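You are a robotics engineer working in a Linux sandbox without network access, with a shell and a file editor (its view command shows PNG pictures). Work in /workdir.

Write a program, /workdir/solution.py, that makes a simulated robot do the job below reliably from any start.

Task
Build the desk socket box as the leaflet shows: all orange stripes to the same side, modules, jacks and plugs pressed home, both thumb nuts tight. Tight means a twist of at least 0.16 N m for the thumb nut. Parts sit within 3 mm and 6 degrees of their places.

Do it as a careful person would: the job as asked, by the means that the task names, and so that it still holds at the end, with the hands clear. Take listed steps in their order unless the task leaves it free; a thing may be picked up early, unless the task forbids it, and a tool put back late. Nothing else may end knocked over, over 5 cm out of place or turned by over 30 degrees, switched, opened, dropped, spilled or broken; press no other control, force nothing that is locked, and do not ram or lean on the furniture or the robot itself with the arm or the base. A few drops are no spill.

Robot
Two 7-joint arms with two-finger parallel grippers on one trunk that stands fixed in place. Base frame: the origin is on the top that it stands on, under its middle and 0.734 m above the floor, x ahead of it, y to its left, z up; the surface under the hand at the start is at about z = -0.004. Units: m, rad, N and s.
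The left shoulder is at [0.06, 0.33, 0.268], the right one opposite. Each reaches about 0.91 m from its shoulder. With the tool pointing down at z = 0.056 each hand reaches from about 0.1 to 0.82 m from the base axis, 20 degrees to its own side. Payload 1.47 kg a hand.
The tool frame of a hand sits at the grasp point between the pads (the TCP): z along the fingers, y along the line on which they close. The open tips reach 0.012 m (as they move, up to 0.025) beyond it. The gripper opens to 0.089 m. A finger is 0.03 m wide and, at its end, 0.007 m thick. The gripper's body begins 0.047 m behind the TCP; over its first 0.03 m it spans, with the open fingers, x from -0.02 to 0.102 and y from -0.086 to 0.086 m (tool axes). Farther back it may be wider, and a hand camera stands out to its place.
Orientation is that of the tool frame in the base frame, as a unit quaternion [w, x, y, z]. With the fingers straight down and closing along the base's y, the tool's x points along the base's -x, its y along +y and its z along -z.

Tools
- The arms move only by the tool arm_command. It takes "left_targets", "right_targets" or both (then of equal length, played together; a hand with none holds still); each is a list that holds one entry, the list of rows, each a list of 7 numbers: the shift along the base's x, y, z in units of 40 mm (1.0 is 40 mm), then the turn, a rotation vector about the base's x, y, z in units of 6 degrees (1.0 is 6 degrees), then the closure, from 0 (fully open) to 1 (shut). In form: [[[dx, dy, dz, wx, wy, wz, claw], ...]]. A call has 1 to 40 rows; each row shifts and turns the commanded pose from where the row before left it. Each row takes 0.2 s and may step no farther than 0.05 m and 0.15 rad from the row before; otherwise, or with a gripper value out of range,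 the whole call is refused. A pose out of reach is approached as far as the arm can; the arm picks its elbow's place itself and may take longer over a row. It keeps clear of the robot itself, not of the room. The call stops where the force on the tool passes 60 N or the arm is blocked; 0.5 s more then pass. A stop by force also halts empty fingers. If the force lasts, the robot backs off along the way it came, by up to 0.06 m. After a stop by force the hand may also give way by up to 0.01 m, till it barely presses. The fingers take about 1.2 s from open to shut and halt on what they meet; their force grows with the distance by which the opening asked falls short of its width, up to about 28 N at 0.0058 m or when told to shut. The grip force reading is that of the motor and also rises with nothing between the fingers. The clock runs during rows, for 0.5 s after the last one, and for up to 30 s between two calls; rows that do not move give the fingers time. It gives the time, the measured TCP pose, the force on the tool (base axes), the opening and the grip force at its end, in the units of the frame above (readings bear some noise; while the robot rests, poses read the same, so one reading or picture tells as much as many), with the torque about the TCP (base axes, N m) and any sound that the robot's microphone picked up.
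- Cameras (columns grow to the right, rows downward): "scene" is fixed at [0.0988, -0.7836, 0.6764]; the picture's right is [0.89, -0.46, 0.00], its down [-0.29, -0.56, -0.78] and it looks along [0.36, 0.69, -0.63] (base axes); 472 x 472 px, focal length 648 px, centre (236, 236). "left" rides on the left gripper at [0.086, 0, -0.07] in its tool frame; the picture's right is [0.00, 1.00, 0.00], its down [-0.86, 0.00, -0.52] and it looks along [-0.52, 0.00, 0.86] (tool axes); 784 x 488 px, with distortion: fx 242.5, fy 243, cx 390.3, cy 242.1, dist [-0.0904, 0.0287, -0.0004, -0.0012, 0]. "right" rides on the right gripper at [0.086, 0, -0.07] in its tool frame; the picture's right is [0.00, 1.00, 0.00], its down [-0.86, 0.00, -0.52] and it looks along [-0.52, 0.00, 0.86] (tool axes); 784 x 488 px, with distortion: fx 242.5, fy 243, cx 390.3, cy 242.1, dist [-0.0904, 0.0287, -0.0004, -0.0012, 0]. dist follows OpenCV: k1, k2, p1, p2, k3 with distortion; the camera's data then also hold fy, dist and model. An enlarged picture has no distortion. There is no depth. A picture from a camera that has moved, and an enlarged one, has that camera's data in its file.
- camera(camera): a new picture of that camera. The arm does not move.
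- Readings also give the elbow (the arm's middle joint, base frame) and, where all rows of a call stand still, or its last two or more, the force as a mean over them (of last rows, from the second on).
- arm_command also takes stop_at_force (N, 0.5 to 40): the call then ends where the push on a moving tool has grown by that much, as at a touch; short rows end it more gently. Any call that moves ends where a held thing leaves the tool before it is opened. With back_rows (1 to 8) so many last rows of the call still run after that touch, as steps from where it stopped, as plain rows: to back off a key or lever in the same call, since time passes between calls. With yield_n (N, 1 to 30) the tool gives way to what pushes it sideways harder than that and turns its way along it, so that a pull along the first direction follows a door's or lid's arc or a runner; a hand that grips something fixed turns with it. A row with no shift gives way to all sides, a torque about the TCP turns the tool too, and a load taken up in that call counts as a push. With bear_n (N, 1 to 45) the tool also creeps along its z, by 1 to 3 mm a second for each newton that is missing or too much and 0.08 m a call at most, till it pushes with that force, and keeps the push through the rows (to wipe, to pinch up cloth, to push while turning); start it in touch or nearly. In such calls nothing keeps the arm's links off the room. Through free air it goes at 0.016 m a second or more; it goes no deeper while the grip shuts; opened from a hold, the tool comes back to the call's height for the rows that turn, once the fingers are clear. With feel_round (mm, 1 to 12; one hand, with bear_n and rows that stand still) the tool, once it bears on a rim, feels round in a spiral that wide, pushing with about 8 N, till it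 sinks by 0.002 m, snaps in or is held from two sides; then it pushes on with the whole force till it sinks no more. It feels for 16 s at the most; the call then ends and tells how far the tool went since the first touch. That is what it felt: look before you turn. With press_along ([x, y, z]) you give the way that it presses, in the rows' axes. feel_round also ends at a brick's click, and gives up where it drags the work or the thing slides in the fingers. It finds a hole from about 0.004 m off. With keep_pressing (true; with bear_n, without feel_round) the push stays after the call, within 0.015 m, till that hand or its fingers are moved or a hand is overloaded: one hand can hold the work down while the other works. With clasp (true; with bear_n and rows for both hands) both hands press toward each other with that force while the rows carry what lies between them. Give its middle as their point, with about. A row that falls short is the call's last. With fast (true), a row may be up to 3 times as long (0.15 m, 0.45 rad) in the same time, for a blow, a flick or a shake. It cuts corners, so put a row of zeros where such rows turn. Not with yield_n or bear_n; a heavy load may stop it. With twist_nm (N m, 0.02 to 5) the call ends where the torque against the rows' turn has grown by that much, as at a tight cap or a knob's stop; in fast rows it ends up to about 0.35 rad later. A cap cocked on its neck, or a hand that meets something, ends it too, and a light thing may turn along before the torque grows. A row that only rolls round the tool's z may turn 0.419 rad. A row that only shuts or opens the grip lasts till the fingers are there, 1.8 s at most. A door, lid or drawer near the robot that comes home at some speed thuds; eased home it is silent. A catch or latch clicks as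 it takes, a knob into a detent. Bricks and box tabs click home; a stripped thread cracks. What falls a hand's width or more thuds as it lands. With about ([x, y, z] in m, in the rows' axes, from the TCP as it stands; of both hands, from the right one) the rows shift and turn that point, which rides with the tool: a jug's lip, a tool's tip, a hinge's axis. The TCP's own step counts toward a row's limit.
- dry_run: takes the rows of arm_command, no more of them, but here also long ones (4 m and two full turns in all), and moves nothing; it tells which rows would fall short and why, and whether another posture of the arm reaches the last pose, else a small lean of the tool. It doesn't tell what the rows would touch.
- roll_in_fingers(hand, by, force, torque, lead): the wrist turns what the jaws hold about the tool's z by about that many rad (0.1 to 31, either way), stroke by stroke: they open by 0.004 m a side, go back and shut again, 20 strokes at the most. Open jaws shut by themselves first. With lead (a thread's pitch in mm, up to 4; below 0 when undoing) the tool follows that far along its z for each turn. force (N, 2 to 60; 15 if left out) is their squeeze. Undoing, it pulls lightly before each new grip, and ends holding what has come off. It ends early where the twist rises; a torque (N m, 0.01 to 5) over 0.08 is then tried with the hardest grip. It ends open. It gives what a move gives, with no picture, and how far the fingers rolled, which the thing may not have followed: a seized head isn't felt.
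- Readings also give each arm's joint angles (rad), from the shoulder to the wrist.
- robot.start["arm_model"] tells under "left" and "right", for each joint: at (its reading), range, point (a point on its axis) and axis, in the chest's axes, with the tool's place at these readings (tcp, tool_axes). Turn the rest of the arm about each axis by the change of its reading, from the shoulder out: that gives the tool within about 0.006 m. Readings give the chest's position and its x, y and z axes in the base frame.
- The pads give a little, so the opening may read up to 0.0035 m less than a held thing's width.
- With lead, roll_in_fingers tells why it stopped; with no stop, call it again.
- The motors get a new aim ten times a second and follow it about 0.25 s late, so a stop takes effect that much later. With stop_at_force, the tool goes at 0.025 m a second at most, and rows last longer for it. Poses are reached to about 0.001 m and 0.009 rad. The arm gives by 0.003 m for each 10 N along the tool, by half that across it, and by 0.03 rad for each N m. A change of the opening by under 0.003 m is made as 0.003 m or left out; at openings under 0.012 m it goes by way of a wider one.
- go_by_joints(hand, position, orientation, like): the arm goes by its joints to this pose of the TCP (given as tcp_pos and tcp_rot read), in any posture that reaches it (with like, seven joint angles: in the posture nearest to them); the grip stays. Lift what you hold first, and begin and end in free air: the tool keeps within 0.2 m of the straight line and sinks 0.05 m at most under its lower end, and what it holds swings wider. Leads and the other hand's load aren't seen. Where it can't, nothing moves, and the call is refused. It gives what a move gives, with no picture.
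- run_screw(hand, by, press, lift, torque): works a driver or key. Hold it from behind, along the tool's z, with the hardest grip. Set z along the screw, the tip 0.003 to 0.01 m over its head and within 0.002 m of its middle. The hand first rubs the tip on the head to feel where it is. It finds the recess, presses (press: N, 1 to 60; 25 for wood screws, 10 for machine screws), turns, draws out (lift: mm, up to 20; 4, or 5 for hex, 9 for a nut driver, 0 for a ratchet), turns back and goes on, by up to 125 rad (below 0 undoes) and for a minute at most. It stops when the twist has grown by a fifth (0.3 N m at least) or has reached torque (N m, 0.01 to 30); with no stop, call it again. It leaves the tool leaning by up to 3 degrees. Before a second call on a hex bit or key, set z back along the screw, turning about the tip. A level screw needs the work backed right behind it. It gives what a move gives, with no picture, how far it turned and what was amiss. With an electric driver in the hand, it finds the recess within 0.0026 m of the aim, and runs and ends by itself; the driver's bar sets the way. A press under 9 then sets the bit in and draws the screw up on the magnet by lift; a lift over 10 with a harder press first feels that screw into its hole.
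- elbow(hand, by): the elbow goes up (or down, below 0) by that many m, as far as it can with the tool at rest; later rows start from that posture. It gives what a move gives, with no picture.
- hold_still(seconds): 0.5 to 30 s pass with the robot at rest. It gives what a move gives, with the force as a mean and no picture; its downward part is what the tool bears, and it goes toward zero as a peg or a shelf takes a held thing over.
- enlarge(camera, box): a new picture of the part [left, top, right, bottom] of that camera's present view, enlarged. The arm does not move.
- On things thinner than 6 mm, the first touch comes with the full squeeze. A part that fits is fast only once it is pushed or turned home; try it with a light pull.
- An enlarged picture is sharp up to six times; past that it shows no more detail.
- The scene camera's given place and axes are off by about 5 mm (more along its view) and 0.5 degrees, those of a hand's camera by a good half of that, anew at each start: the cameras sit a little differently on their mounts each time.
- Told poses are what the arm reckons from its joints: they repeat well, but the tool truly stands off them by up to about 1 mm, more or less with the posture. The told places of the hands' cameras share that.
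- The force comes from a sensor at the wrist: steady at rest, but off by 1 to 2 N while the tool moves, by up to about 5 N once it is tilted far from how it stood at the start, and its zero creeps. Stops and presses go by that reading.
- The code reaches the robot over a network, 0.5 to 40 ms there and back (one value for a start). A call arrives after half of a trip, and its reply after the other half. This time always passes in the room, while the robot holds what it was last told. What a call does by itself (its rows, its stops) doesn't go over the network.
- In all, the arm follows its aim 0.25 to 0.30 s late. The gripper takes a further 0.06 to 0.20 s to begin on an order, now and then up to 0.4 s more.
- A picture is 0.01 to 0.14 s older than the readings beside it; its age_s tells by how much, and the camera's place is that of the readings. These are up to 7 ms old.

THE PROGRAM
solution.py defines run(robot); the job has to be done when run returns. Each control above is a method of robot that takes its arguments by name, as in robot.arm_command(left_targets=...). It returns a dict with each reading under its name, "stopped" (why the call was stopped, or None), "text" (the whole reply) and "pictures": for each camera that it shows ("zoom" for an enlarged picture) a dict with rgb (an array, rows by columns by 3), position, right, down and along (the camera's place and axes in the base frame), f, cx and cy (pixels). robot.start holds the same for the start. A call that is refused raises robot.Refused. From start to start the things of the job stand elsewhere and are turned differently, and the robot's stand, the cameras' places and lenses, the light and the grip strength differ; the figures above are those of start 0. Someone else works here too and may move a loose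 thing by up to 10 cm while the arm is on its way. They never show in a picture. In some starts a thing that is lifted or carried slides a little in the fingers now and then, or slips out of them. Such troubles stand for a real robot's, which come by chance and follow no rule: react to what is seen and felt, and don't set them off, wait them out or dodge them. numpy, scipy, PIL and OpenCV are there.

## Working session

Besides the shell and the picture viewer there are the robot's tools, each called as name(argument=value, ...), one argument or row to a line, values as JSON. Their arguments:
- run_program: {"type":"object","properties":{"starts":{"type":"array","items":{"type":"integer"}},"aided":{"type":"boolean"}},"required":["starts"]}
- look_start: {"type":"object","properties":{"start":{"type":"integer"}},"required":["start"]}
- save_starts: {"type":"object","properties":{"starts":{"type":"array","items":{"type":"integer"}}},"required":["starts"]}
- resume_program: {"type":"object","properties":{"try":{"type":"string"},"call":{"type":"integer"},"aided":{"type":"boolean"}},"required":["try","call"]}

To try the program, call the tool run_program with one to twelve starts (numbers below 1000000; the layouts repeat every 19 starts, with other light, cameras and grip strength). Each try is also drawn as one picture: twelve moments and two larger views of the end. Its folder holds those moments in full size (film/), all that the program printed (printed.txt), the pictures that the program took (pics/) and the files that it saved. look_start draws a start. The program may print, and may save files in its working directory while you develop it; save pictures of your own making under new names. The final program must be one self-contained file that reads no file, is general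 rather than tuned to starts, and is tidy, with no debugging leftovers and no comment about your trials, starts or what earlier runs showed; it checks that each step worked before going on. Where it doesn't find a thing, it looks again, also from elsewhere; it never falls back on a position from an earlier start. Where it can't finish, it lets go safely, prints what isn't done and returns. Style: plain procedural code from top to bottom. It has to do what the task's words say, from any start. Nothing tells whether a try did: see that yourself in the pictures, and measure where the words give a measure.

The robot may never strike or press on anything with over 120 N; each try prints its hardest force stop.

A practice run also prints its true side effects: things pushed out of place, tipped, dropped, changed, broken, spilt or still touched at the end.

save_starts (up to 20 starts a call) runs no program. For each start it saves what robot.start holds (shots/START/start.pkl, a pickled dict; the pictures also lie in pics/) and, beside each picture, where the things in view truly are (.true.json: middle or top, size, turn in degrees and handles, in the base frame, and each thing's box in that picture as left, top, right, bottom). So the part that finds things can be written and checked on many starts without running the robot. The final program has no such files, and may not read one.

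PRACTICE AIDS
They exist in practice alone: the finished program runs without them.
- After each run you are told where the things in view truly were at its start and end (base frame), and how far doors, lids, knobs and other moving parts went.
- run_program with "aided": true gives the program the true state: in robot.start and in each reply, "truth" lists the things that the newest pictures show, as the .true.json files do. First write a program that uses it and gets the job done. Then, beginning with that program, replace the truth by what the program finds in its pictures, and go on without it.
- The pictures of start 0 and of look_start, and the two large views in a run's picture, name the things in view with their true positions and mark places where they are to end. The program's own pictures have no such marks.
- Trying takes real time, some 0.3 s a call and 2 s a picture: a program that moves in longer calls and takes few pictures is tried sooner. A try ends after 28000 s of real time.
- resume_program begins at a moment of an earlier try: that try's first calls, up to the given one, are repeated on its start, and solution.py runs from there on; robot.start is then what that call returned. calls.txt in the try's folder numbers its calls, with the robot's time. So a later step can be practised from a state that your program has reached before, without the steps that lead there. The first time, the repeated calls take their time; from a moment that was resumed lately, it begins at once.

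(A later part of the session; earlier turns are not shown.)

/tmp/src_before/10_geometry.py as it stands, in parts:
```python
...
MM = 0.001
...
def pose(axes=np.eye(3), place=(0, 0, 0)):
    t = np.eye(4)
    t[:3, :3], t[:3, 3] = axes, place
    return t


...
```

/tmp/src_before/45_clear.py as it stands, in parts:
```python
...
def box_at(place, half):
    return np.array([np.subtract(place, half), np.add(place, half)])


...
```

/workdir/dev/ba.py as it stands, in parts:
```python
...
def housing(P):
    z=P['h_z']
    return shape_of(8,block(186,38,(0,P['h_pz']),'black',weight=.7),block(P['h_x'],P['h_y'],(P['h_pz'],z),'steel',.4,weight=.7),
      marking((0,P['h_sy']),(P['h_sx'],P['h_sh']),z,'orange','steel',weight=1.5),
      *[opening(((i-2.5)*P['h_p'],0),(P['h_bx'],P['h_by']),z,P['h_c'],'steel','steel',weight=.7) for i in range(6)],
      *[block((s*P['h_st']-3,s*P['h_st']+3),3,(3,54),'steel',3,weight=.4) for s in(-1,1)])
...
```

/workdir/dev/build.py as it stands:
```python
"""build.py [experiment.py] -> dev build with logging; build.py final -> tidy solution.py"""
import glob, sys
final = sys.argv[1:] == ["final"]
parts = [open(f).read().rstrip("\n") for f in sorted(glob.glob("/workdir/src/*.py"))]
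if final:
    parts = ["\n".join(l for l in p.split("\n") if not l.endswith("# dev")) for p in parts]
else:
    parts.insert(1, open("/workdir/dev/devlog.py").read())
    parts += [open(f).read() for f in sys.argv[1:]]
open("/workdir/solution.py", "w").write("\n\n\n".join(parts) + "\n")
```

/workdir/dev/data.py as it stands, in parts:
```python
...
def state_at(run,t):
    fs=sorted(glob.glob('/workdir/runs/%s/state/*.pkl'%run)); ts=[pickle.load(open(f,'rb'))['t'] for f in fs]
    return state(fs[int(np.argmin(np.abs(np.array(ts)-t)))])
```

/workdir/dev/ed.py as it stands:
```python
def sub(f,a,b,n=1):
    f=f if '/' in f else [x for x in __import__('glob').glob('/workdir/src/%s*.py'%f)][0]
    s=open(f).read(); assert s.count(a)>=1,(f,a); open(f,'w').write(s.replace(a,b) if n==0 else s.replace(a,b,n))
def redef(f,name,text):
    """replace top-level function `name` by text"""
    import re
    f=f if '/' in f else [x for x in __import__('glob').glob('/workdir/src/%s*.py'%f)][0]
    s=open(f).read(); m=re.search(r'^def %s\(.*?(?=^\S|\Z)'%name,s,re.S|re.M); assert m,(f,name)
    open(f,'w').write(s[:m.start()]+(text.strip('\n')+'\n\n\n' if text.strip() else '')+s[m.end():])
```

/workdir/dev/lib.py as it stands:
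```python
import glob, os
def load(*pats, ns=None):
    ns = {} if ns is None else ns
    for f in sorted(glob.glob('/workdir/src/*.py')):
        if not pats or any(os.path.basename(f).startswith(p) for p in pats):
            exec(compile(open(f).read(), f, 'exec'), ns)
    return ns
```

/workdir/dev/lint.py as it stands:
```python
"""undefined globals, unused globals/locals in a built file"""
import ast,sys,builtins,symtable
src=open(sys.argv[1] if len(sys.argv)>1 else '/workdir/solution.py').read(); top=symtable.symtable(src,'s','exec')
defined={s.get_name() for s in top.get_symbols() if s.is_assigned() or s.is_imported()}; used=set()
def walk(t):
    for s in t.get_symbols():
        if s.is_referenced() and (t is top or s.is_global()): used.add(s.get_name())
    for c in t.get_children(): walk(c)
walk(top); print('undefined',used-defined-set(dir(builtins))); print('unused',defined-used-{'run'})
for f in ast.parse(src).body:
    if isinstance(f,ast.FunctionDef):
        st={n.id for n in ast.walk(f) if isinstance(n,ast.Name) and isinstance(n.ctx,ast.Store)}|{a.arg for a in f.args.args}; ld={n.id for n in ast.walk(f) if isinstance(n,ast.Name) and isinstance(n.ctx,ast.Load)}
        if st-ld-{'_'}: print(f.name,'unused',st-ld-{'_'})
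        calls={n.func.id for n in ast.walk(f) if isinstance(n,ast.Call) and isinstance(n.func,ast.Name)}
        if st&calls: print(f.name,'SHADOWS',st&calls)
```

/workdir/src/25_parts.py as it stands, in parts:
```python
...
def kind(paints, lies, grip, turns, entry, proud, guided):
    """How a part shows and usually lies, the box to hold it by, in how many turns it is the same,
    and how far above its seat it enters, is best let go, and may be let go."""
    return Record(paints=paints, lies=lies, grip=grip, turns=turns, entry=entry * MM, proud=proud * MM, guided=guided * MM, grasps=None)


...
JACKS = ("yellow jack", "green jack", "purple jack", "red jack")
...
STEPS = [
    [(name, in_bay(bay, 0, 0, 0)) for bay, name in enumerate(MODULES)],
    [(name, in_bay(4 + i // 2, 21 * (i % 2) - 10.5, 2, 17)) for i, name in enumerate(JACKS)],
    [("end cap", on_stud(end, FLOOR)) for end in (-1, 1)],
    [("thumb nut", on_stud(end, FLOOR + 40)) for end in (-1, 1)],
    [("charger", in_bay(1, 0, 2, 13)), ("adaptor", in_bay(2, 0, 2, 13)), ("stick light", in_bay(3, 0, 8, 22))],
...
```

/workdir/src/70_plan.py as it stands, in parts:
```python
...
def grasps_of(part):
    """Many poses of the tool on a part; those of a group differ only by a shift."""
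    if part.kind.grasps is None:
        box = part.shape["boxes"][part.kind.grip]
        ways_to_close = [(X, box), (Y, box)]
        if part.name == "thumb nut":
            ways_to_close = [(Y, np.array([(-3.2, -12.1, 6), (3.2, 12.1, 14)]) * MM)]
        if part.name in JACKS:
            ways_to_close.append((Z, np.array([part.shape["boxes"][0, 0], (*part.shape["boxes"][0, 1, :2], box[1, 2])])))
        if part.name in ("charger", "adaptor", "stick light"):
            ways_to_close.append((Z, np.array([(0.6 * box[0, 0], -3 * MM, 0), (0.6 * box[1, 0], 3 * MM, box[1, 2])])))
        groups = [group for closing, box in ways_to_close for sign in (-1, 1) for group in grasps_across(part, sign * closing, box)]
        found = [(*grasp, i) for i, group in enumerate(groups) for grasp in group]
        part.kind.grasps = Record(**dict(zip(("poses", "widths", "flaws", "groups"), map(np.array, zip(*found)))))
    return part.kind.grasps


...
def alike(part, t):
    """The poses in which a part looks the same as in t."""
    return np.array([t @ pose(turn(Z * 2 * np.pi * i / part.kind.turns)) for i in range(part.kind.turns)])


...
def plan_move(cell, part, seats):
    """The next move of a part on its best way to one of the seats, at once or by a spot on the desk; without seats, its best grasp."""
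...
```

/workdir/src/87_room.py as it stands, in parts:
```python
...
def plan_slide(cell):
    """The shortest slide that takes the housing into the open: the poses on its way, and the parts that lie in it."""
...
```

```bash
cd /workdir && cat > /tmp/e.py <<'E'
exec(open('/workdir/dev/ed.py').read())
s=open('/workdir/src/70_plan.py').read()
a=s.index('        if part.name in JACKS:\n            ways'); b=s.index('        groups = [group for closing')
open('/workdir/src/70_plan.py','w').write(s[:a]+'''        elif not part.kind.lies[2]:  # what lies on its side can be taken end to end as well
            half = np.r_[(7.3 * MM, 8.1 * MM) if part.name in JACKS else (4 * MM, 3 * MM), part.shape["hi"][2] / 2]
            ways_to_close.append((Z, box_at(Z * half, half)))
'''+s[b:])
E
python3 /tmp/e.py; cat > /tmp/b.py <<'E'
exec(open('/workdir/dev/data.py').read())
def log(*a): print(*a)
c=state_at('034_start57',1363); p=[p for p in c.parts if p.name=='charger'][0]
m=plan_move(c,p,c.housing.pose@alike(p,dict(STEPS[-1])['charger'])); print(m.width,m.start@m.grasp,m.goal)
c=state_at('034_start47',990); print(plan_slide(c)[0][-1])
E
python3 /tmp/b.py; (python3 dev/ins.py 034 'module|nut' > /tmp/ins2.txt &  python3 dev/ins.py 034 'jack|cap|charger|adaptor|light' >/tmp/ins.txt; wait); cat /tmp/ins.txt /tmp/ins2.txt | sed -E 's/ (7[5-9]|[89][0-9]|100)\b//g'
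```

```text
{'stopped': None, 'text': 'time: 0.0\nleft_tcp_pos: [0.4493, 0.1125, 0.2535]\nleft_tcp_rot: [0.0, 0.0, 1.0, 0.0]\nleft_force: [0.0, 0.0, 0.0]\nleft_moment: [0.0, 0.0, 0.0]\nleft_gripper_width: 0.0888\nleft_grip_force: 0.1\nleft_joint angles: [0.504, -0.096, 0.005, 2.073, 0.0, 1.162, -2.632]\nleft_elbow: [0.0809, 0.318, 0.5651]\nright_tcp_pos: [0.4702, -0.3933, 0.2802]\nright_tcp_rot: [-0.001, 0.001, 1.0, -0.001]\nright_force: [0.0, 0.0, 0.0]\nright_moment: [0.0, 0.0, 0.0]\nright_gripper_width: 0.0888\nright_grip_force: 0.0\nright_joint angles: [-1.065, -0.318, 0.808, 2.107, 0.237, 1.267, 2.787]\nright_elbow: [0.0658, -0.2622, 0.558]\nchest position: [-0.0002, -0.0001, 0.268]\nchest axes: [[1.0, 0.0, 0.0], [0.0, 1.0, 0.0], [0.0, 0.0, 1.0]]', 'time': 0.0, 'left_tcp_pos': [0.4493, 0.1125, 0.2535], 'left_tcp_rot': [0.0, 0.0, 1.0, 0.0], 'left_force': [0.0, 0.0, 0.0], 'left_moment': [0.0, 0.0, 0.0], 'left_gripper_width': 0.0888, 'left_grip_force': 0.1, 'left_joint angles': [0.504, -0.096, 0.005, 2.073, 0.0, 1.162, -2.632], 'left_elbow': [0.0809, 0.318, 0.5651], 'right_tcp_pos': [0.4702, -0.3933, 0.2802], 'right_tcp_rot': [-0.001, 0.001, 1.0, -0.001], 'right_force': [0.0, 0.0, 0.0], 'right_moment': [0.0, 0.0, 0.0], 'right_gripper_width': 0.0888, 'right_grip_force': 0.0, 'right_joint angles': [-1.065, -0.318, 0.808, 2.107, 0.237, 1.267, 2.787], 'right_elbow': [0.0658, -0.2622, 0.558], 'chest position': [-0.0002, -0.0001, 0.268], 'chest axes': [[1.0, 0.0, 0.0], [0.0, 1.0, 0.0], [0.0, 0.0, 1.0]], 'pictures': {'scene': {'position': array([ 0.099, -0.784,  0.676]), 'right': array([ 0.888, -0.46 ,  0.   ]), 'down': array([-0.29 , -0.56 , -0.776]), 'along': array([ 0.357,  0.689, -0.631]), 'f': 648.4, 'cx': 236.0, 'cy': 236.0, 'age_s': 0.102, 'rgb': array([[[114, 111, 105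],
        [108, 106, 100],
        [104, 102,  97],
        ...,
        [142, 135, 126],
        [140, 133, 125],
        [141, 136, 124]],

       [[109, 108, 101],
        [105, 104,  98],
        [105, 102,  97],
        ...,
        [141, 133, 124],
        [141, 134, 123],
        [143, 136, 125]],

       [[112, 112, 105],
        [109, 108, 103],
        [108, 107, 102],
        ...,
        [141, 134, 124],
        [142, 135, 124],
        [144, 136, 127]],

       ...,

       [[167, 163, 159],
        [164, 161, 155],
        [161, 158, 152],
        ...,
        [ 93,  92,  83],
        [ 91,  90,  80],
        [ 89,  88,  78]],

       [[165, 159, 156],
        [164, 160, 155],
        [162, 157, 153],
        ...,
        [ 91,  90,  80],
        [ 91,  88,  80],
        [ 88,  88,  79]],

       [[164, 159, 154],
        [163, 158, 155],
        [162, 157, 152],
        ...,
        [ 90,  89,  79],
        [ 91,  90,  81],
        [ 89,  89,  78]]], shape=(472, 472, 3), dtype=uint8)}, 'right': {'position': array([ 0.383, -0.393,  0.35 ]), 'right': array([ 0.001,  1.   , -0.   ]), 'down': array([ 0.857, -0.001,  0.515]), 'along': array([ 0.515, -0.001, -0.857]), 'f': 242.5, 'cx': 390.3, 'cy': 242.1, 'fy': 243.0, 'dist': array([-0.09 ,  0.029, -0.   , -0.001,  0.   ]), 'model': 'radial', 'age_s': 0.089, 'rgb': array([[[117,  92,  71],
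        [119,  92,  71],
        [119,  93,  70],
        ...,
        [ 67,  71,  64],
        [ 70,  75,  65],
        [ 75,  80,  68]],

       [[117,  93,  71],
        [115,  89,  67],
        [117,  91,  68],
        ...,
        [ 73,  76,  67],
        [ 73,  74,  67],
        [ 73,  76,  67]],

       [[115,  88,  65],
        [113,  87,  64],
        [117,  91,  68],
        ...,
        [ 75,  79,  68],
        [ 75,  77,  67],
        [ 78,  79,  69]],

       ...,

       [[144, 144, 128],
        [143, 142, 127],
        [141, 141, 126],
        ...,
        [125, 123, 108],
        [125, 124, 108],
        [125, 124, 108]],

       [[147, 148, 131],
        [145, 145, 130],
        [143, 142, 126],
        ...,
        [126, 123, 108],
        [126, 125, 108],
        [127, 124, 109]],

       [[150, 150, 133],
        [141, 142, 126],
        [138, 139, 121],
        ...,
        [128, 125, 108],
        [128, 123, 108],
        [130, 125, 111]]], shape=(488, 784, 3), dtype=uint8)}, 'left': {'position': array([0.363, 0.112, 0.324]), 'right': array([0., 1., 0.]), 'down': array([ 0.856, -0.   ,  0.517]), 'along': array([ 0.517,  0.   , -0.856]), 'f': 242.5, 'cx': 390.3, 'cy': 242.1, 'fy': 243.0, 'dist': array([-0.09 ,  0.029, -0.   , -0.001,  0.   ]), 'model': 'radial', 'age_s': 0.085, 'rgb': array([[[ 16,  16,  13],
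        [ 15,  16,  12],
        [ 16,  17,  13],
        ...,
        [106, 107,  93],
        [106, 106,  92],
        [105, 104,  91]],

       [[ 15,  16,  13],
        [ 16,  16,  13],
        [ 15,  16,  13],
        ...,
        [107, 108,  94],
        [106, 106,  92],
        [105, 106,  91]],

       [[ 16,  16,  13],
        [ 17,  17,  15],
        [ 15,  15,  13],
        ...,
        [106, 108,  92],
        [104, 107,  92],
        [105, 106,  91]],

       ...,

       [[128, 127, 111],
        [128, 127, 112],
        [129, 127, 112],
        ...,
        [142, 135, 118],
        [141, 134, 117],
        [141, 133, 116]],

       [[129, 128, 111],
        [128, 127, 111],
        [128, 126, 110],
        ...,
        [140, 135, 117],
        [140, 134, 117],
        [141, 133, 117]],

       [[129, 127, 112],
        [129, 127, 112],
        [128, 126, 111],
        ...,
        [142, 136, 118],
        [142, 136, 119],
        [143, 136, 119]]], shape=(488, 784, 3), dtype=uint8)}}, 'arm_model': {'left': {'at': [0.50405, -0.09529, 0.00559, 2.0731, 0.0007, 1.16309, -2.63196], 'range': [[-3.05433, 3.05433], [-2.02458, 2.05949], [-3.05433, 3.05433], [-0.05236, 3.15905], [-3.05433, 3.05433], [-1.65806, 3.10669], [-3.05433, 3.05433]], 'point': [[0.06, 0.33, 0.0], [0.06, 0.33, 0.0], [0.0356, 0.3435, 0.2917], [0.0812, 0.318, 0.2967], [0.3826, 0.1496, 0.2323], [0.3826, 0.1496, 0.2323], [0.449, 0.1125, 0.1353]], 'axis': [[0.0, 0.0, -1.0], [0.4829, 0.8757, 0.0], [0.0833, -0.0459, -0.9955], [0.4878, 0.8729, 0.0005], [-0.8017, 0.4478, 0.3959], [0.4876, 0.8731, -0.0001], [-0.0005, 0.0005, 1.0]], 'slides': [False, False, False, False, False, False, False], 'tcp': [0.4491, 0.1124, -0.0145], 'tool_axes': [[-1.0, -0.0003, -0.0005], [-0.0003, 1.0, -0.0005], [0.0005, -0.0005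, -1.0]]}, 'right': {'at': [-1.06535, -0.31713, 0.80721, 2.10626, 0.23702, 1.26763, 2.78659], 'range': [[-3.05433, 3.05433], [-2.02458, 2.05949], [-3.05433, 3.05433], [-0.05236, 3.15905], [-3.05433, 3.05433], [-1.65806, 3.10669], [-3.05433, 3.05433]], 'point': [[0.06, -0.33, 0.0], [0.06, -0.33, 0.0], [0.0158, -0.25, 0.2784], [0.0656, -0.2619, 0.2897], [0.3994, -0.3666, 0.2591], [0.3994, -0.3666, 0.2591], [0.4705, -0.3931, 0.162]], 'axis': [[0.0, 0.0, 1.0], [0.8749, 0.4842, 0.0], [-0.151, 0.2729, 0.9501], [0.2727, 0.9354, -0.2253], [0.8942, -0.3328, -0.2994], [0.3484, 0.9373, -0.0013], [-0.0013, -0.0009, -1.0]], 'slides': [False, False, False, False, False, False, False], 'tcp': [0.4703, -0.3933, 0.0122], 'tool_axes': [[-1.0, 0.0009, 0.0013], [0.0009, 1.0, -0.0009], [-0.0013, -0.0009, -1.0]]}}}
plan charger 8.275528860349127 direct inf here 1.5805372157775137 there 0.12028920051387025
0.061 [[-0.132 -0.991 -0.003  0.394]
 [-0.991  0.132  0.002 -0.229]
 [-0.002  0.003 -1.     0.026]
 [ 0.     0.     0.     1.   ]] [[-0.975  0.     0.22   0.429]
 [ 0.22   0.     0.975  0.219]
 [ 0.     1.     0.     0.009]
 [ 0.     0.     0.     1.   ]]
{'stopped': None, 'text': 'time: 0.0\nleft_tcp_pos: [0.4493, 0.1125, 0.2535]\nleft_tcp_rot: [0.0, 0.0, 1.0, 0.0]\nleft_force: [0.0, 0.0, 0.0]\nleft_moment: [0.0, 0.0, 0.0]\nleft_gripper_width: 0.0888\nleft_grip_force: 0.1\nleft_joint angles: [0.504, -0.096, 0.005, 2.073, 0.0, 1.162, -2.632]\nleft_elbow: [0.0809, 0.318, 0.5651]\nright_tcp_pos: [0.4702, -0.3933, 0.2802]\nright_tcp_rot: [-0.001, 0.001, 1.0, -0.001]\nright_force: [0.0, 0.0, 0.0]\nright_moment: [0.0, 0.0, 0.0]\nright_gripper_width: 0.0888\nright_grip_force: 0.0\nright_joint angles: [-1.065, -0.318, 0.808, 2.107, 0.237, 1.267, 2.787]\nright_elbow: [0.0658, -0.2622, 0.558]\nchest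 position: [-0.0002, -0.0001, 0.268]\nchest axes: [[1.0, 0.0, 0.0], [0.0, 1.0, 0.0], [0.0, 0.0, 1.0]]', 'time': 0.0, 'left_tcp_pos': [0.4493, 0.1125, 0.2535], 'left_tcp_rot': [0.0, 0.0, 1.0, 0.0], 'left_force': [0.0, 0.0, 0.0], 'left_moment': [0.0, 0.0, 0.0], 'left_gripper_width': 0.0888, 'left_grip_force': 0.1, 'left_joint angles': [0.504, -0.096, 0.005, 2.073, 0.0, 1.162, -2.632], 'left_elbow': [0.0809, 0.318, 0.5651], 'right_tcp_pos': [0.4702, -0.3933, 0.2802], 'right_tcp_rot': [-0.001, 0.001, 1.0, -0.001], 'right_force': [0.0, 0.0, 0.0], 'right_moment': [0.0, 0.0, 0.0], 'right_gripper_width': 0.0888, 'right_grip_force': 0.0, 'right_joint angles': [-1.065, -0.318, 0.808, 2.107, 0.237, 1.267, 2.787], 'right_elbow': [0.0658, -0.2622, 0.558], 'chest position': [-0.0002, -0.0001, 0.268], 'chest axes': [[1.0, 0.0, 0.0], [0.0, 1.0, 0.0], [0.0, 0.0, 1.0]], 'pictures': {'scene': {'position': array([ 0.099, -0.784,  0.676]), 'right': array([ 0.888, -0.46 ,  0.   ]), 'down': array([-0.29 , -0.56 , -0.776]), 'along': array([ 0.357,  0.689, -0.631]), 'f': 648.4, 'cx': 236.0, 'cy': 236.0, 'age_s': 0.102, 'rgb': array([[[114, 111, 105],
        [108, 106, 100],
        [104, 102,  97],
        ...,
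        [142, 135, 126],
        [140, 133, 125],
        [141, 136, 124]],

       [[109, 108, 101],
        [105, 104,  98],
        [105, 102,  97],
        ...,
        [141, 133, 124],
        [141, 134, 123],
        [143, 136, 125]],

       [[112, 112, 105],
        [109, 108, 103],
        [108, 107, 102],
        ...,
        [141, 134, 124],
        [142, 135, 124],
        [144, 136, 127]],

       ...,

       [[167, 163, 159],
        [164, 161, 155],
        [161, 158, 152],
        ...,
        [ 93,  92,  83],
        [ 91,  90,  80],
        [ 89,  88,  78]],

       [[165, 159, 156],
        [164, 160, 155],
        [162, 157, 153],
        ...,
        [ 91,  90,  80],
        [ 91,  88,  80],
        [ 88,  88,  79]],

       [[164, 159, 154],
        [163, 158, 155],
        [162, 157, 152],
        ...,
        [ 90,  89,  79],
        [ 91,  90,  81],
        [ 89,  89,  78]]], shape=(472, 472, 3), dtype=uint8)}, 'right': {'position': array([ 0.383, -0.393,  0.35 ]), 'right': array([ 0.001,  1.   , -0.   ]), 'down': array([ 0.857, -0.001,  0.515]), 'along': array([ 0.515, -0.001, -0.857]), 'f': 242.5, 'cx': 390.3, 'cy': 242.1, 'fy': 243.0, 'dist': array([-0.09 ,  0.029, -0.   , -0.001,  0.   ]), 'model': 'radial', 'age_s': 0.089, 'rgb': array([[[117,  92,  71],
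        [119,  92,  71],
        [119,  93,  70],
        ...,
        [ 67,  71,  64],
        [ 70,  75,  65],
        [ 75,  80,  68]],

       [[117,  93,  71],
        [115,  89,  67],
        [117,  91,  68],
        ...,
        [ 73,  76,  67],
        [ 73,  74,  67],
        [ 73,  76,  67]],

       [[115,  88,  65],
        [113,  87,  64],
        [117,  91,  68],
        ...,
        [ 75,  79,  68],
        [ 75,  77,  67],
        [ 78,  79,  69]],

       ...,

       [[144, 144, 128],
        [143, 142, 127],
        [141, 141, 126],
        ...,
        [125, 123, 108],
        [125, 124, 108],
        [125, 124, 108]],

       [[147, 148, 131],
        [145, 145, 130],
        [143, 142, 126],
        ...,
        [126, 123, 108],
        [126, 125, 108],
        [127, 124, 109]],

       [[150, 150, 133],
        [141, 142, 126],
        [138, 139, 121],
        ...,
        [128, 125, 108],
        [128, 123, 108],
        [130, 125, 111]]], shape=(488, 784, 3), dtype=uint8)}, 'left': {'position': array([0.363, 0.112, 0.324]), 'right': array([0., 1., 0.]), 'down': array([ 0.856, -0.   ,  0.517]), 'along': array([ 0.517,  0.   , -0.856]), 'f': 242.5, 'cx': 390.3, 'cy': 242.1, 'fy': 243.0, 'dist': array([-0.09 ,  0.029, -0.   , -0.001,  0.   ]), 'model': 'radial', 'age_s': 0.085, 'rgb': array([[[ 16,  16,  13],
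        [ 15,  16,  12],
        [ 16,  17,  13],
        ...,
        [106, 107,  93],
        [106, 106,  92],
        [105, 104,  91]],

       [[ 15,  16,  13],
        [ 16,  16,  13],
        [ 15,  16,  13],
        ...,
        [107, 108,  94],
        [106, 106,  92],
        [105, 106,  91]],

       [[ 16,  16,  13],
        [ 17,  17,  15],
        [ 15,  15,  13],
        ...,
        [106, 108,  92],
        [104, 107,  92],
        [105, 106,  91]],

       ...,

       [[128, 127, 111],
        [128, 127, 112],
        [129, 127, 112],
        ...,
        [142, 135, 118],
        [141, 134, 117],
        [141, 133, 116]],

       [[129, 128, 111],
        [128, 127, 111],
        [128, 126, 110],
        ...,
        [140, 135, 117],
        [140, 134, 117],
        [141, 133, 117]],

       [[129, 127, 112],
        [129, 127, 112],
        [128, 126, 111],
        ...,
        [142, 136, 118],
        [142, 136, 119],
        [143, 136, 119]]], shape=(488, 784, 3), dtype=uint8)}}, 'arm_model': {'left': {'at': [0.50405, -0.09529, 0.00559, 2.0731, 0.0007, 1.16309, -2.63196], 'range': [[-3.05433, 3.05433], [-2.02458, 2.05949], [-3.05433, 3.05433], [-0.05236, 3.15905], [-3.05433, 3.05433], [-1.65806, 3.10669], [-3.05433, 3.05433]], 'point': [[0.06, 0.33, 0.0], [0.06, 0.33, 0.0], [0.0356, 0.3435, 0.2917], [0.0812, 0.318, 0.2967], [0.3826, 0.1496, 0.2323], [0.3826, 0.1496, 0.2323], [0.449, 0.1125, 0.1353]], 'axis': [[0.0, 0.0, -1.0], [0.4829, 0.8757, 0.0], [0.0833, -0.0459, -0.9955], [0.4878, 0.8729, 0.0005], [-0.8017, 0.4478, 0.3959], [0.4876, 0.8731, -0.0001], [-0.0005, 0.0005, 1.0]], 'slides': [False, False, False, False, False, False, False], 'tcp': [0.4491, 0.1124, -0.0145], 'tool_axes': [[-1.0, -0.0003, -0.0005], [-0.0003, 1.0, -0.0005], [0.0005, -0.0005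, -1.0]]}, 'right': {'at': [-1.06535, -0.31713, 0.80721, 2.10626, 0.23702, 1.26763, 2.78659], 'range': [[-3.05433, 3.05433], [-2.02458, 2.05949], [-3.05433, 3.05433], [-0.05236, 3.15905], [-3.05433, 3.05433], [-1.65806, 3.10669], [-3.05433, 3.05433]], 'point': [[0.06, -0.33, 0.0], [0.06, -0.33, 0.0], [0.0158, -0.25, 0.2784], [0.0656, -0.2619, 0.2897], [0.3994, -0.3666, 0.2591], [0.3994, -0.3666, 0.2591], [0.4705, -0.3931, 0.162]], 'axis': [[0.0, 0.0, 1.0], [0.8749, 0.4842, 0.0], [-0.151, 0.2729, 0.9501], [0.2727, 0.9354, -0.2253], [0.8942, -0.3328, -0.2994], [0.3484, 0.9373, -0.0013], [-0.0013, -0.0009, -1.0]], 'slides': [False, False, False, False, False, False, False], 'tcp': [0.4703, -0.3933, 0.0122], 'tool_axes': [[-1.0, 0.0009, 0.0013], [0.0009, 1.0, -0.0009], [-0.0013, -0.0009, -1.0]]}}}
slide [0.02  0.    0.    0.    0.    0.105] []
[[ 0.127  0.992  0.     0.298]
 [-0.992  0.127  0.    -0.08 ]
 [-0.    -0.     1.    -0.007]
 [ 0.     0.     0.     1.   ]]
jack 74 [45:61  0.99 0.99 0.99 120] 72 72 [49:52  0.69 0.69 0.69 180] 57 [49:87  0.53 0.53 0.53 1] 73 72 [51:86 at it seemed 0.01 0.01 0.01 2] 74 72 74 [58:46  0.85 0.85 0.85] 66
cap 73 [60:111  0.81 0.81 0.81 29] [60:113  0.78 0.78 0.78 180] [60:118  0.94 0.94 0.94 180] [60:125  0.97 0.97 0.97 180] [62:118  0.99 0.99 0.99 180]
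charger 74 71 65 74 71 70 72 62 [54:151  0.53 0.53 0.53 2] 68 71 74
adaptor 63 [51:107  0.46 0.46 0.46 3] 73 65 65 67
light 70 [45:179  0.79 0.79 0.79 21] 71 74 [50:158  0.40 0.40 0.40 4] 71 63 69 72 72
module 70 73 74 73 [62:22 at it seemed 0.86 0.86 0.86 0]
nut [40:139  0.79 0.79 0.79 60] [60:159  0.75 0.75 0.75 180]
```

```bash
cd /workdir && python3 dev/build.py dev/e_run.py && python3 dev/lint.py; wc solution.py; ls runs | tail -20
```

```text
undefined set()
unused {'jack_shape', 'on_stud'}
  2377  16713 124780 solution.py
032_start41
033_start41
034_start40
034_start45
034_start47
034_start49
034_start50
034_start51
034_start52
034_start54
034_start57
034_start58
034_start60
034_start62
035_start49
035_start50
035_start51
036_start49
036_start50
036_start51
```

```bash
cd /workdir && wc src/* && cat src/90_job* && cat dev/e_run.py && cat dev/build.py
```

```text
    16     52    427 src/00_head.py
    63    195   1403 src/10_geometry.py
   125   1019   7304 src/20_build.py
   128    895   6388 src/25_parts.py
   191   1359  10635 src/30_fit.py
    67    491   3708 src/40_arm.py
   147    915   6673 src/45_clear.py
   182   1199   9332 src/50_motion.py
   129    900   6520 src/55_look.py
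   414   2967  22607 src/60_find.py
   171   1521  10896 src/70_plan.py
   269   2256  15674 src/80_handle.py
    91    778   5203 src/85_nuts.py
   126    883   6879 src/87_room.py
   142    658   5540 src/90_job.py
  2261  16088 119189 total
# ---------------------------------------------------------------- the job

PATIENCE = 10  # how many setbacks one part may have


def get_bearings(cell):
    """Sees to it that the cameras are calibrated and that the housing's pose is sure; then looks for all the rest."""
    for arm in cell.arms:
        if arm.camera is arm.told_camera:
            park(cell, arm)
            calibrate(cell, arm)
    if cell.leaflet.pose is None:
        find_leaflet(cell)
    if cell.housing.rating < 1:
        search(cell, [cell.housing], 12)
        if cell.housing.pose is None:
            raise Setback("can't find the housing")
        measure_housing(cell)
        search(cell, cell.things, 10)
        log("FOUND", [(t.name, round(float(t.rating), 2)) for t in cell.things])  # dev
        save_state(cell, "survey")  # dev


def free_hands(cell):
    """Draws the hands up out of whatever they were at, and puts down what they hold."""
    for arm in cell.arms:
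        if arm.tool[2, 3] < cell.desk + 0.14:
            if not arm.held and arm.width > arm.opening + 2 * MM:
                set_opening(cell, arm, min(arm.width + 8 * MM, WIDEST))
            if "out of reach" in rise(cell, arm, 0.06)["text"]:
                nudge(cell, arm, 0.08 * unit((0.45, 0.2 * arm.side, 0.3) - arm.tool[:3, 3]), 0.01, stop_at_force=10)
    for arm in cell.arms:
        if arm.held:
            put_down(cell, arm, spot_for_load(cell, arm))


def fetch(cell, part, seat):
    """Gets a part into a hand that can seat it, taking it anew where that is needed; gives the arm and the seat, suitably turned."""
    seats = alike(part, seat)
    for _ in range(6):
        try:
            move = plan_move(cell, part, cell.housing.pose @ seats)
        except Setback:
            make_room(cell, part, cell.housing.pose @ seats)
            raise
        pick(cell, part, move)
        if move.seat is not None:
            return move.arm, seats[move.seat]
        put_down(cell, move.arm, move.goal)
    raise Setback("can't get a good hold on the %s" % part.name)


def place(cell, part, seat):
    """Brings a part from the desk into its seat, far enough to stay there."""
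    arm, part.seat = fetch(cell, part, seat)
    for _ in range(3):
        line_up(cell, arm, part.seat)
        cell.heard = ""
        if (start_nut if part.name == "thumb nut" else insert)(cell, arm, part.seat):
            part.seated = True
            return let_go(cell, arm, 6 * MM)
        rise(cell, arm, part.kind.entry + 0.014 - height_over(cell, arm, part.seat))
    raise Setback("the %s didn't go in" % part.name)


def fit(cell, part, seat):
    """Does all that is still needed to get a part home in its seat."""
    free_hands(cell)
    get_bearings(cell)
    while cramped(cell, cell.housing.pose[None])[0] > 0.012 * (part.setbacks < 3) and cell.housing.setbacks < PATIENCE:
        cell.housing.setbacks += 1
        slide_housing(cell)
        get_bearings(cell)
    log("=====", part.name)  # dev
    clear_seat(cell, part, seat)
    search(cell, [part], 6)
    if part.pose is None:
        raise Setback("can't find the %s" % part.name)
    if not part.seated:
        place(cell, part, seat)
        save_state(cell, "placed " + part.name)  # dev
    if part.name == "thumb nut":
        tighten(cell, part)
    elif part.name == "end cap":
        part.home = True
    else:
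        press(cell, part)
    move_housing(cell, cell.housing.pose)


def part_for(cell, name, seat):
    """The part that sits in a seat already, or else the nearest loose one of that name."""
    def distance(part):
        if part.seated:
            return -1 if np.allclose(part.seat[:3, 3], seat[:3, 3]) else np.inf
        if part.pose is None or cell.housing.pose is None:
            return 9 + part.setbacks
        return np.linalg.norm(part.pose[:3, 3] - (cell.housing.pose @ seat)[:3, 3]) + 0.3 * part.setbacks
    return min((part for part in cell.parts if part.name == name), key=distance)


def do_step(cell, step):
    """Fits the parts of one of the leaflet's steps; one that gives trouble waits for the others. Tells whether all are home."""
    while True:
        todo = [(part_for(cell, name, seat), seat) for name, seat in step]
        part, seat = min(todo, key=lambda job: (job[0].home, not job[0].seated, job[0].setbacks // 3))
        if part.home or part.setbacks >= PATIENCE:
            return part.home
        try:
            fit(cell, part, seat)
            for arm in cell.arms:
                arm.failed.clear()
            save_state(cell, "done " + part.name)  # dev
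        except (Setback, cell.robot.Refused) as setback:
            log("SETBACK", setback)  # dev
            part.setbacks += 1
            if part.seat is not None:
                cell.housing.rating = min(cell.housing.rating, SURE)
            save_state(cell, "setback " + part.name)  # dev


def withdraw(cell):
    """Lets go of everything and takes the hands clear of the work."""
    for _ in range(5):
        try:
            free_hands(cell)
            for arm in cell.arms:
                park(cell, arm)
            return
        except (Setback, cell.robot.Refused) as setback:
            print("While withdrawing:", setback)


def run(robot):
    cell = new_cell(robot)
    for step in STEPS:
        if not do_step(cell, step):
            break
    dev_end(cell)  # dev
    withdraw(cell)
    undone = [part.name for part in cell.parts if not part.home]
    print("Not done: " + ", ".join(undone) if undone else "The socket box is built.")
real_new_cell = new_cell
def new_cell(robot):
    if isinstance(robot, Record): return real_new_cell(robot)
    other = resumed(robot)
    if other:
        for p in other.parts:
            if p.seated and not DEV.get("has_home"): p.home = p.name != "red jack"
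        if not DEV.get("has_home") and other.parts[12].pose is not None and other.parts[12].pose[2, 3] > 0.03:
            p = other.parts[12]; p.seated = p.home = True; p.seat = STEPS[3][0][1]
        for p in other.parts:
            if p.seated: p.seat[:3, 3] = min([s[:3, 3] for st in STEPS for _, s in st], key=lambda v: np.linalg.norm(v - p.seat[:3, 3]))
        return other
    return real_new_cell(Counted(robot))


def dev_end(cell):
    try:
        free_hands(cell)
        arm = go_and_look(cell, apply(cell.housing.pose, Z * 0.05), 0.3)
        view_of(cell, arm, apply(cell.housing.pose, corners((-0.19, -0.04, 0), (0.0, 0.04, 0.1))))
        view_of(cell, arm, apply(cell.housing.pose, corners((0.0, -0.04, 0), (0.19, 0.04, 0.08))))
    except Exception: log(traceback.format_exc())


real_run = run
def run(robot):
    try: real_run(robot)
    except Exception: log(traceback.format_exc()); print("CRASH")
    log("END cpu %.0f" % time.process_time())
"""build.py [experiment.py] -> dev build with logging; build.py final -> tidy solution.py"""
import glob, sys
final = sys.argv[1:] == ["final"]
parts = [open(f).read().rstrip("\n") for f in sorted(glob.glob("/workdir/src/*.py"))]
if final:
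    parts = ["\n".join(l for l in p.split("\n") if not l.endswith("# dev")) for p in parts]
else:
    parts.insert(1, open("/workdir/dev/devlog.py").read())
    parts += [open(f).read() for f in sys.argv[1:]]
open("/workdir/solution.py", "w").write("\n\n\n".join(parts) + "\n")
```

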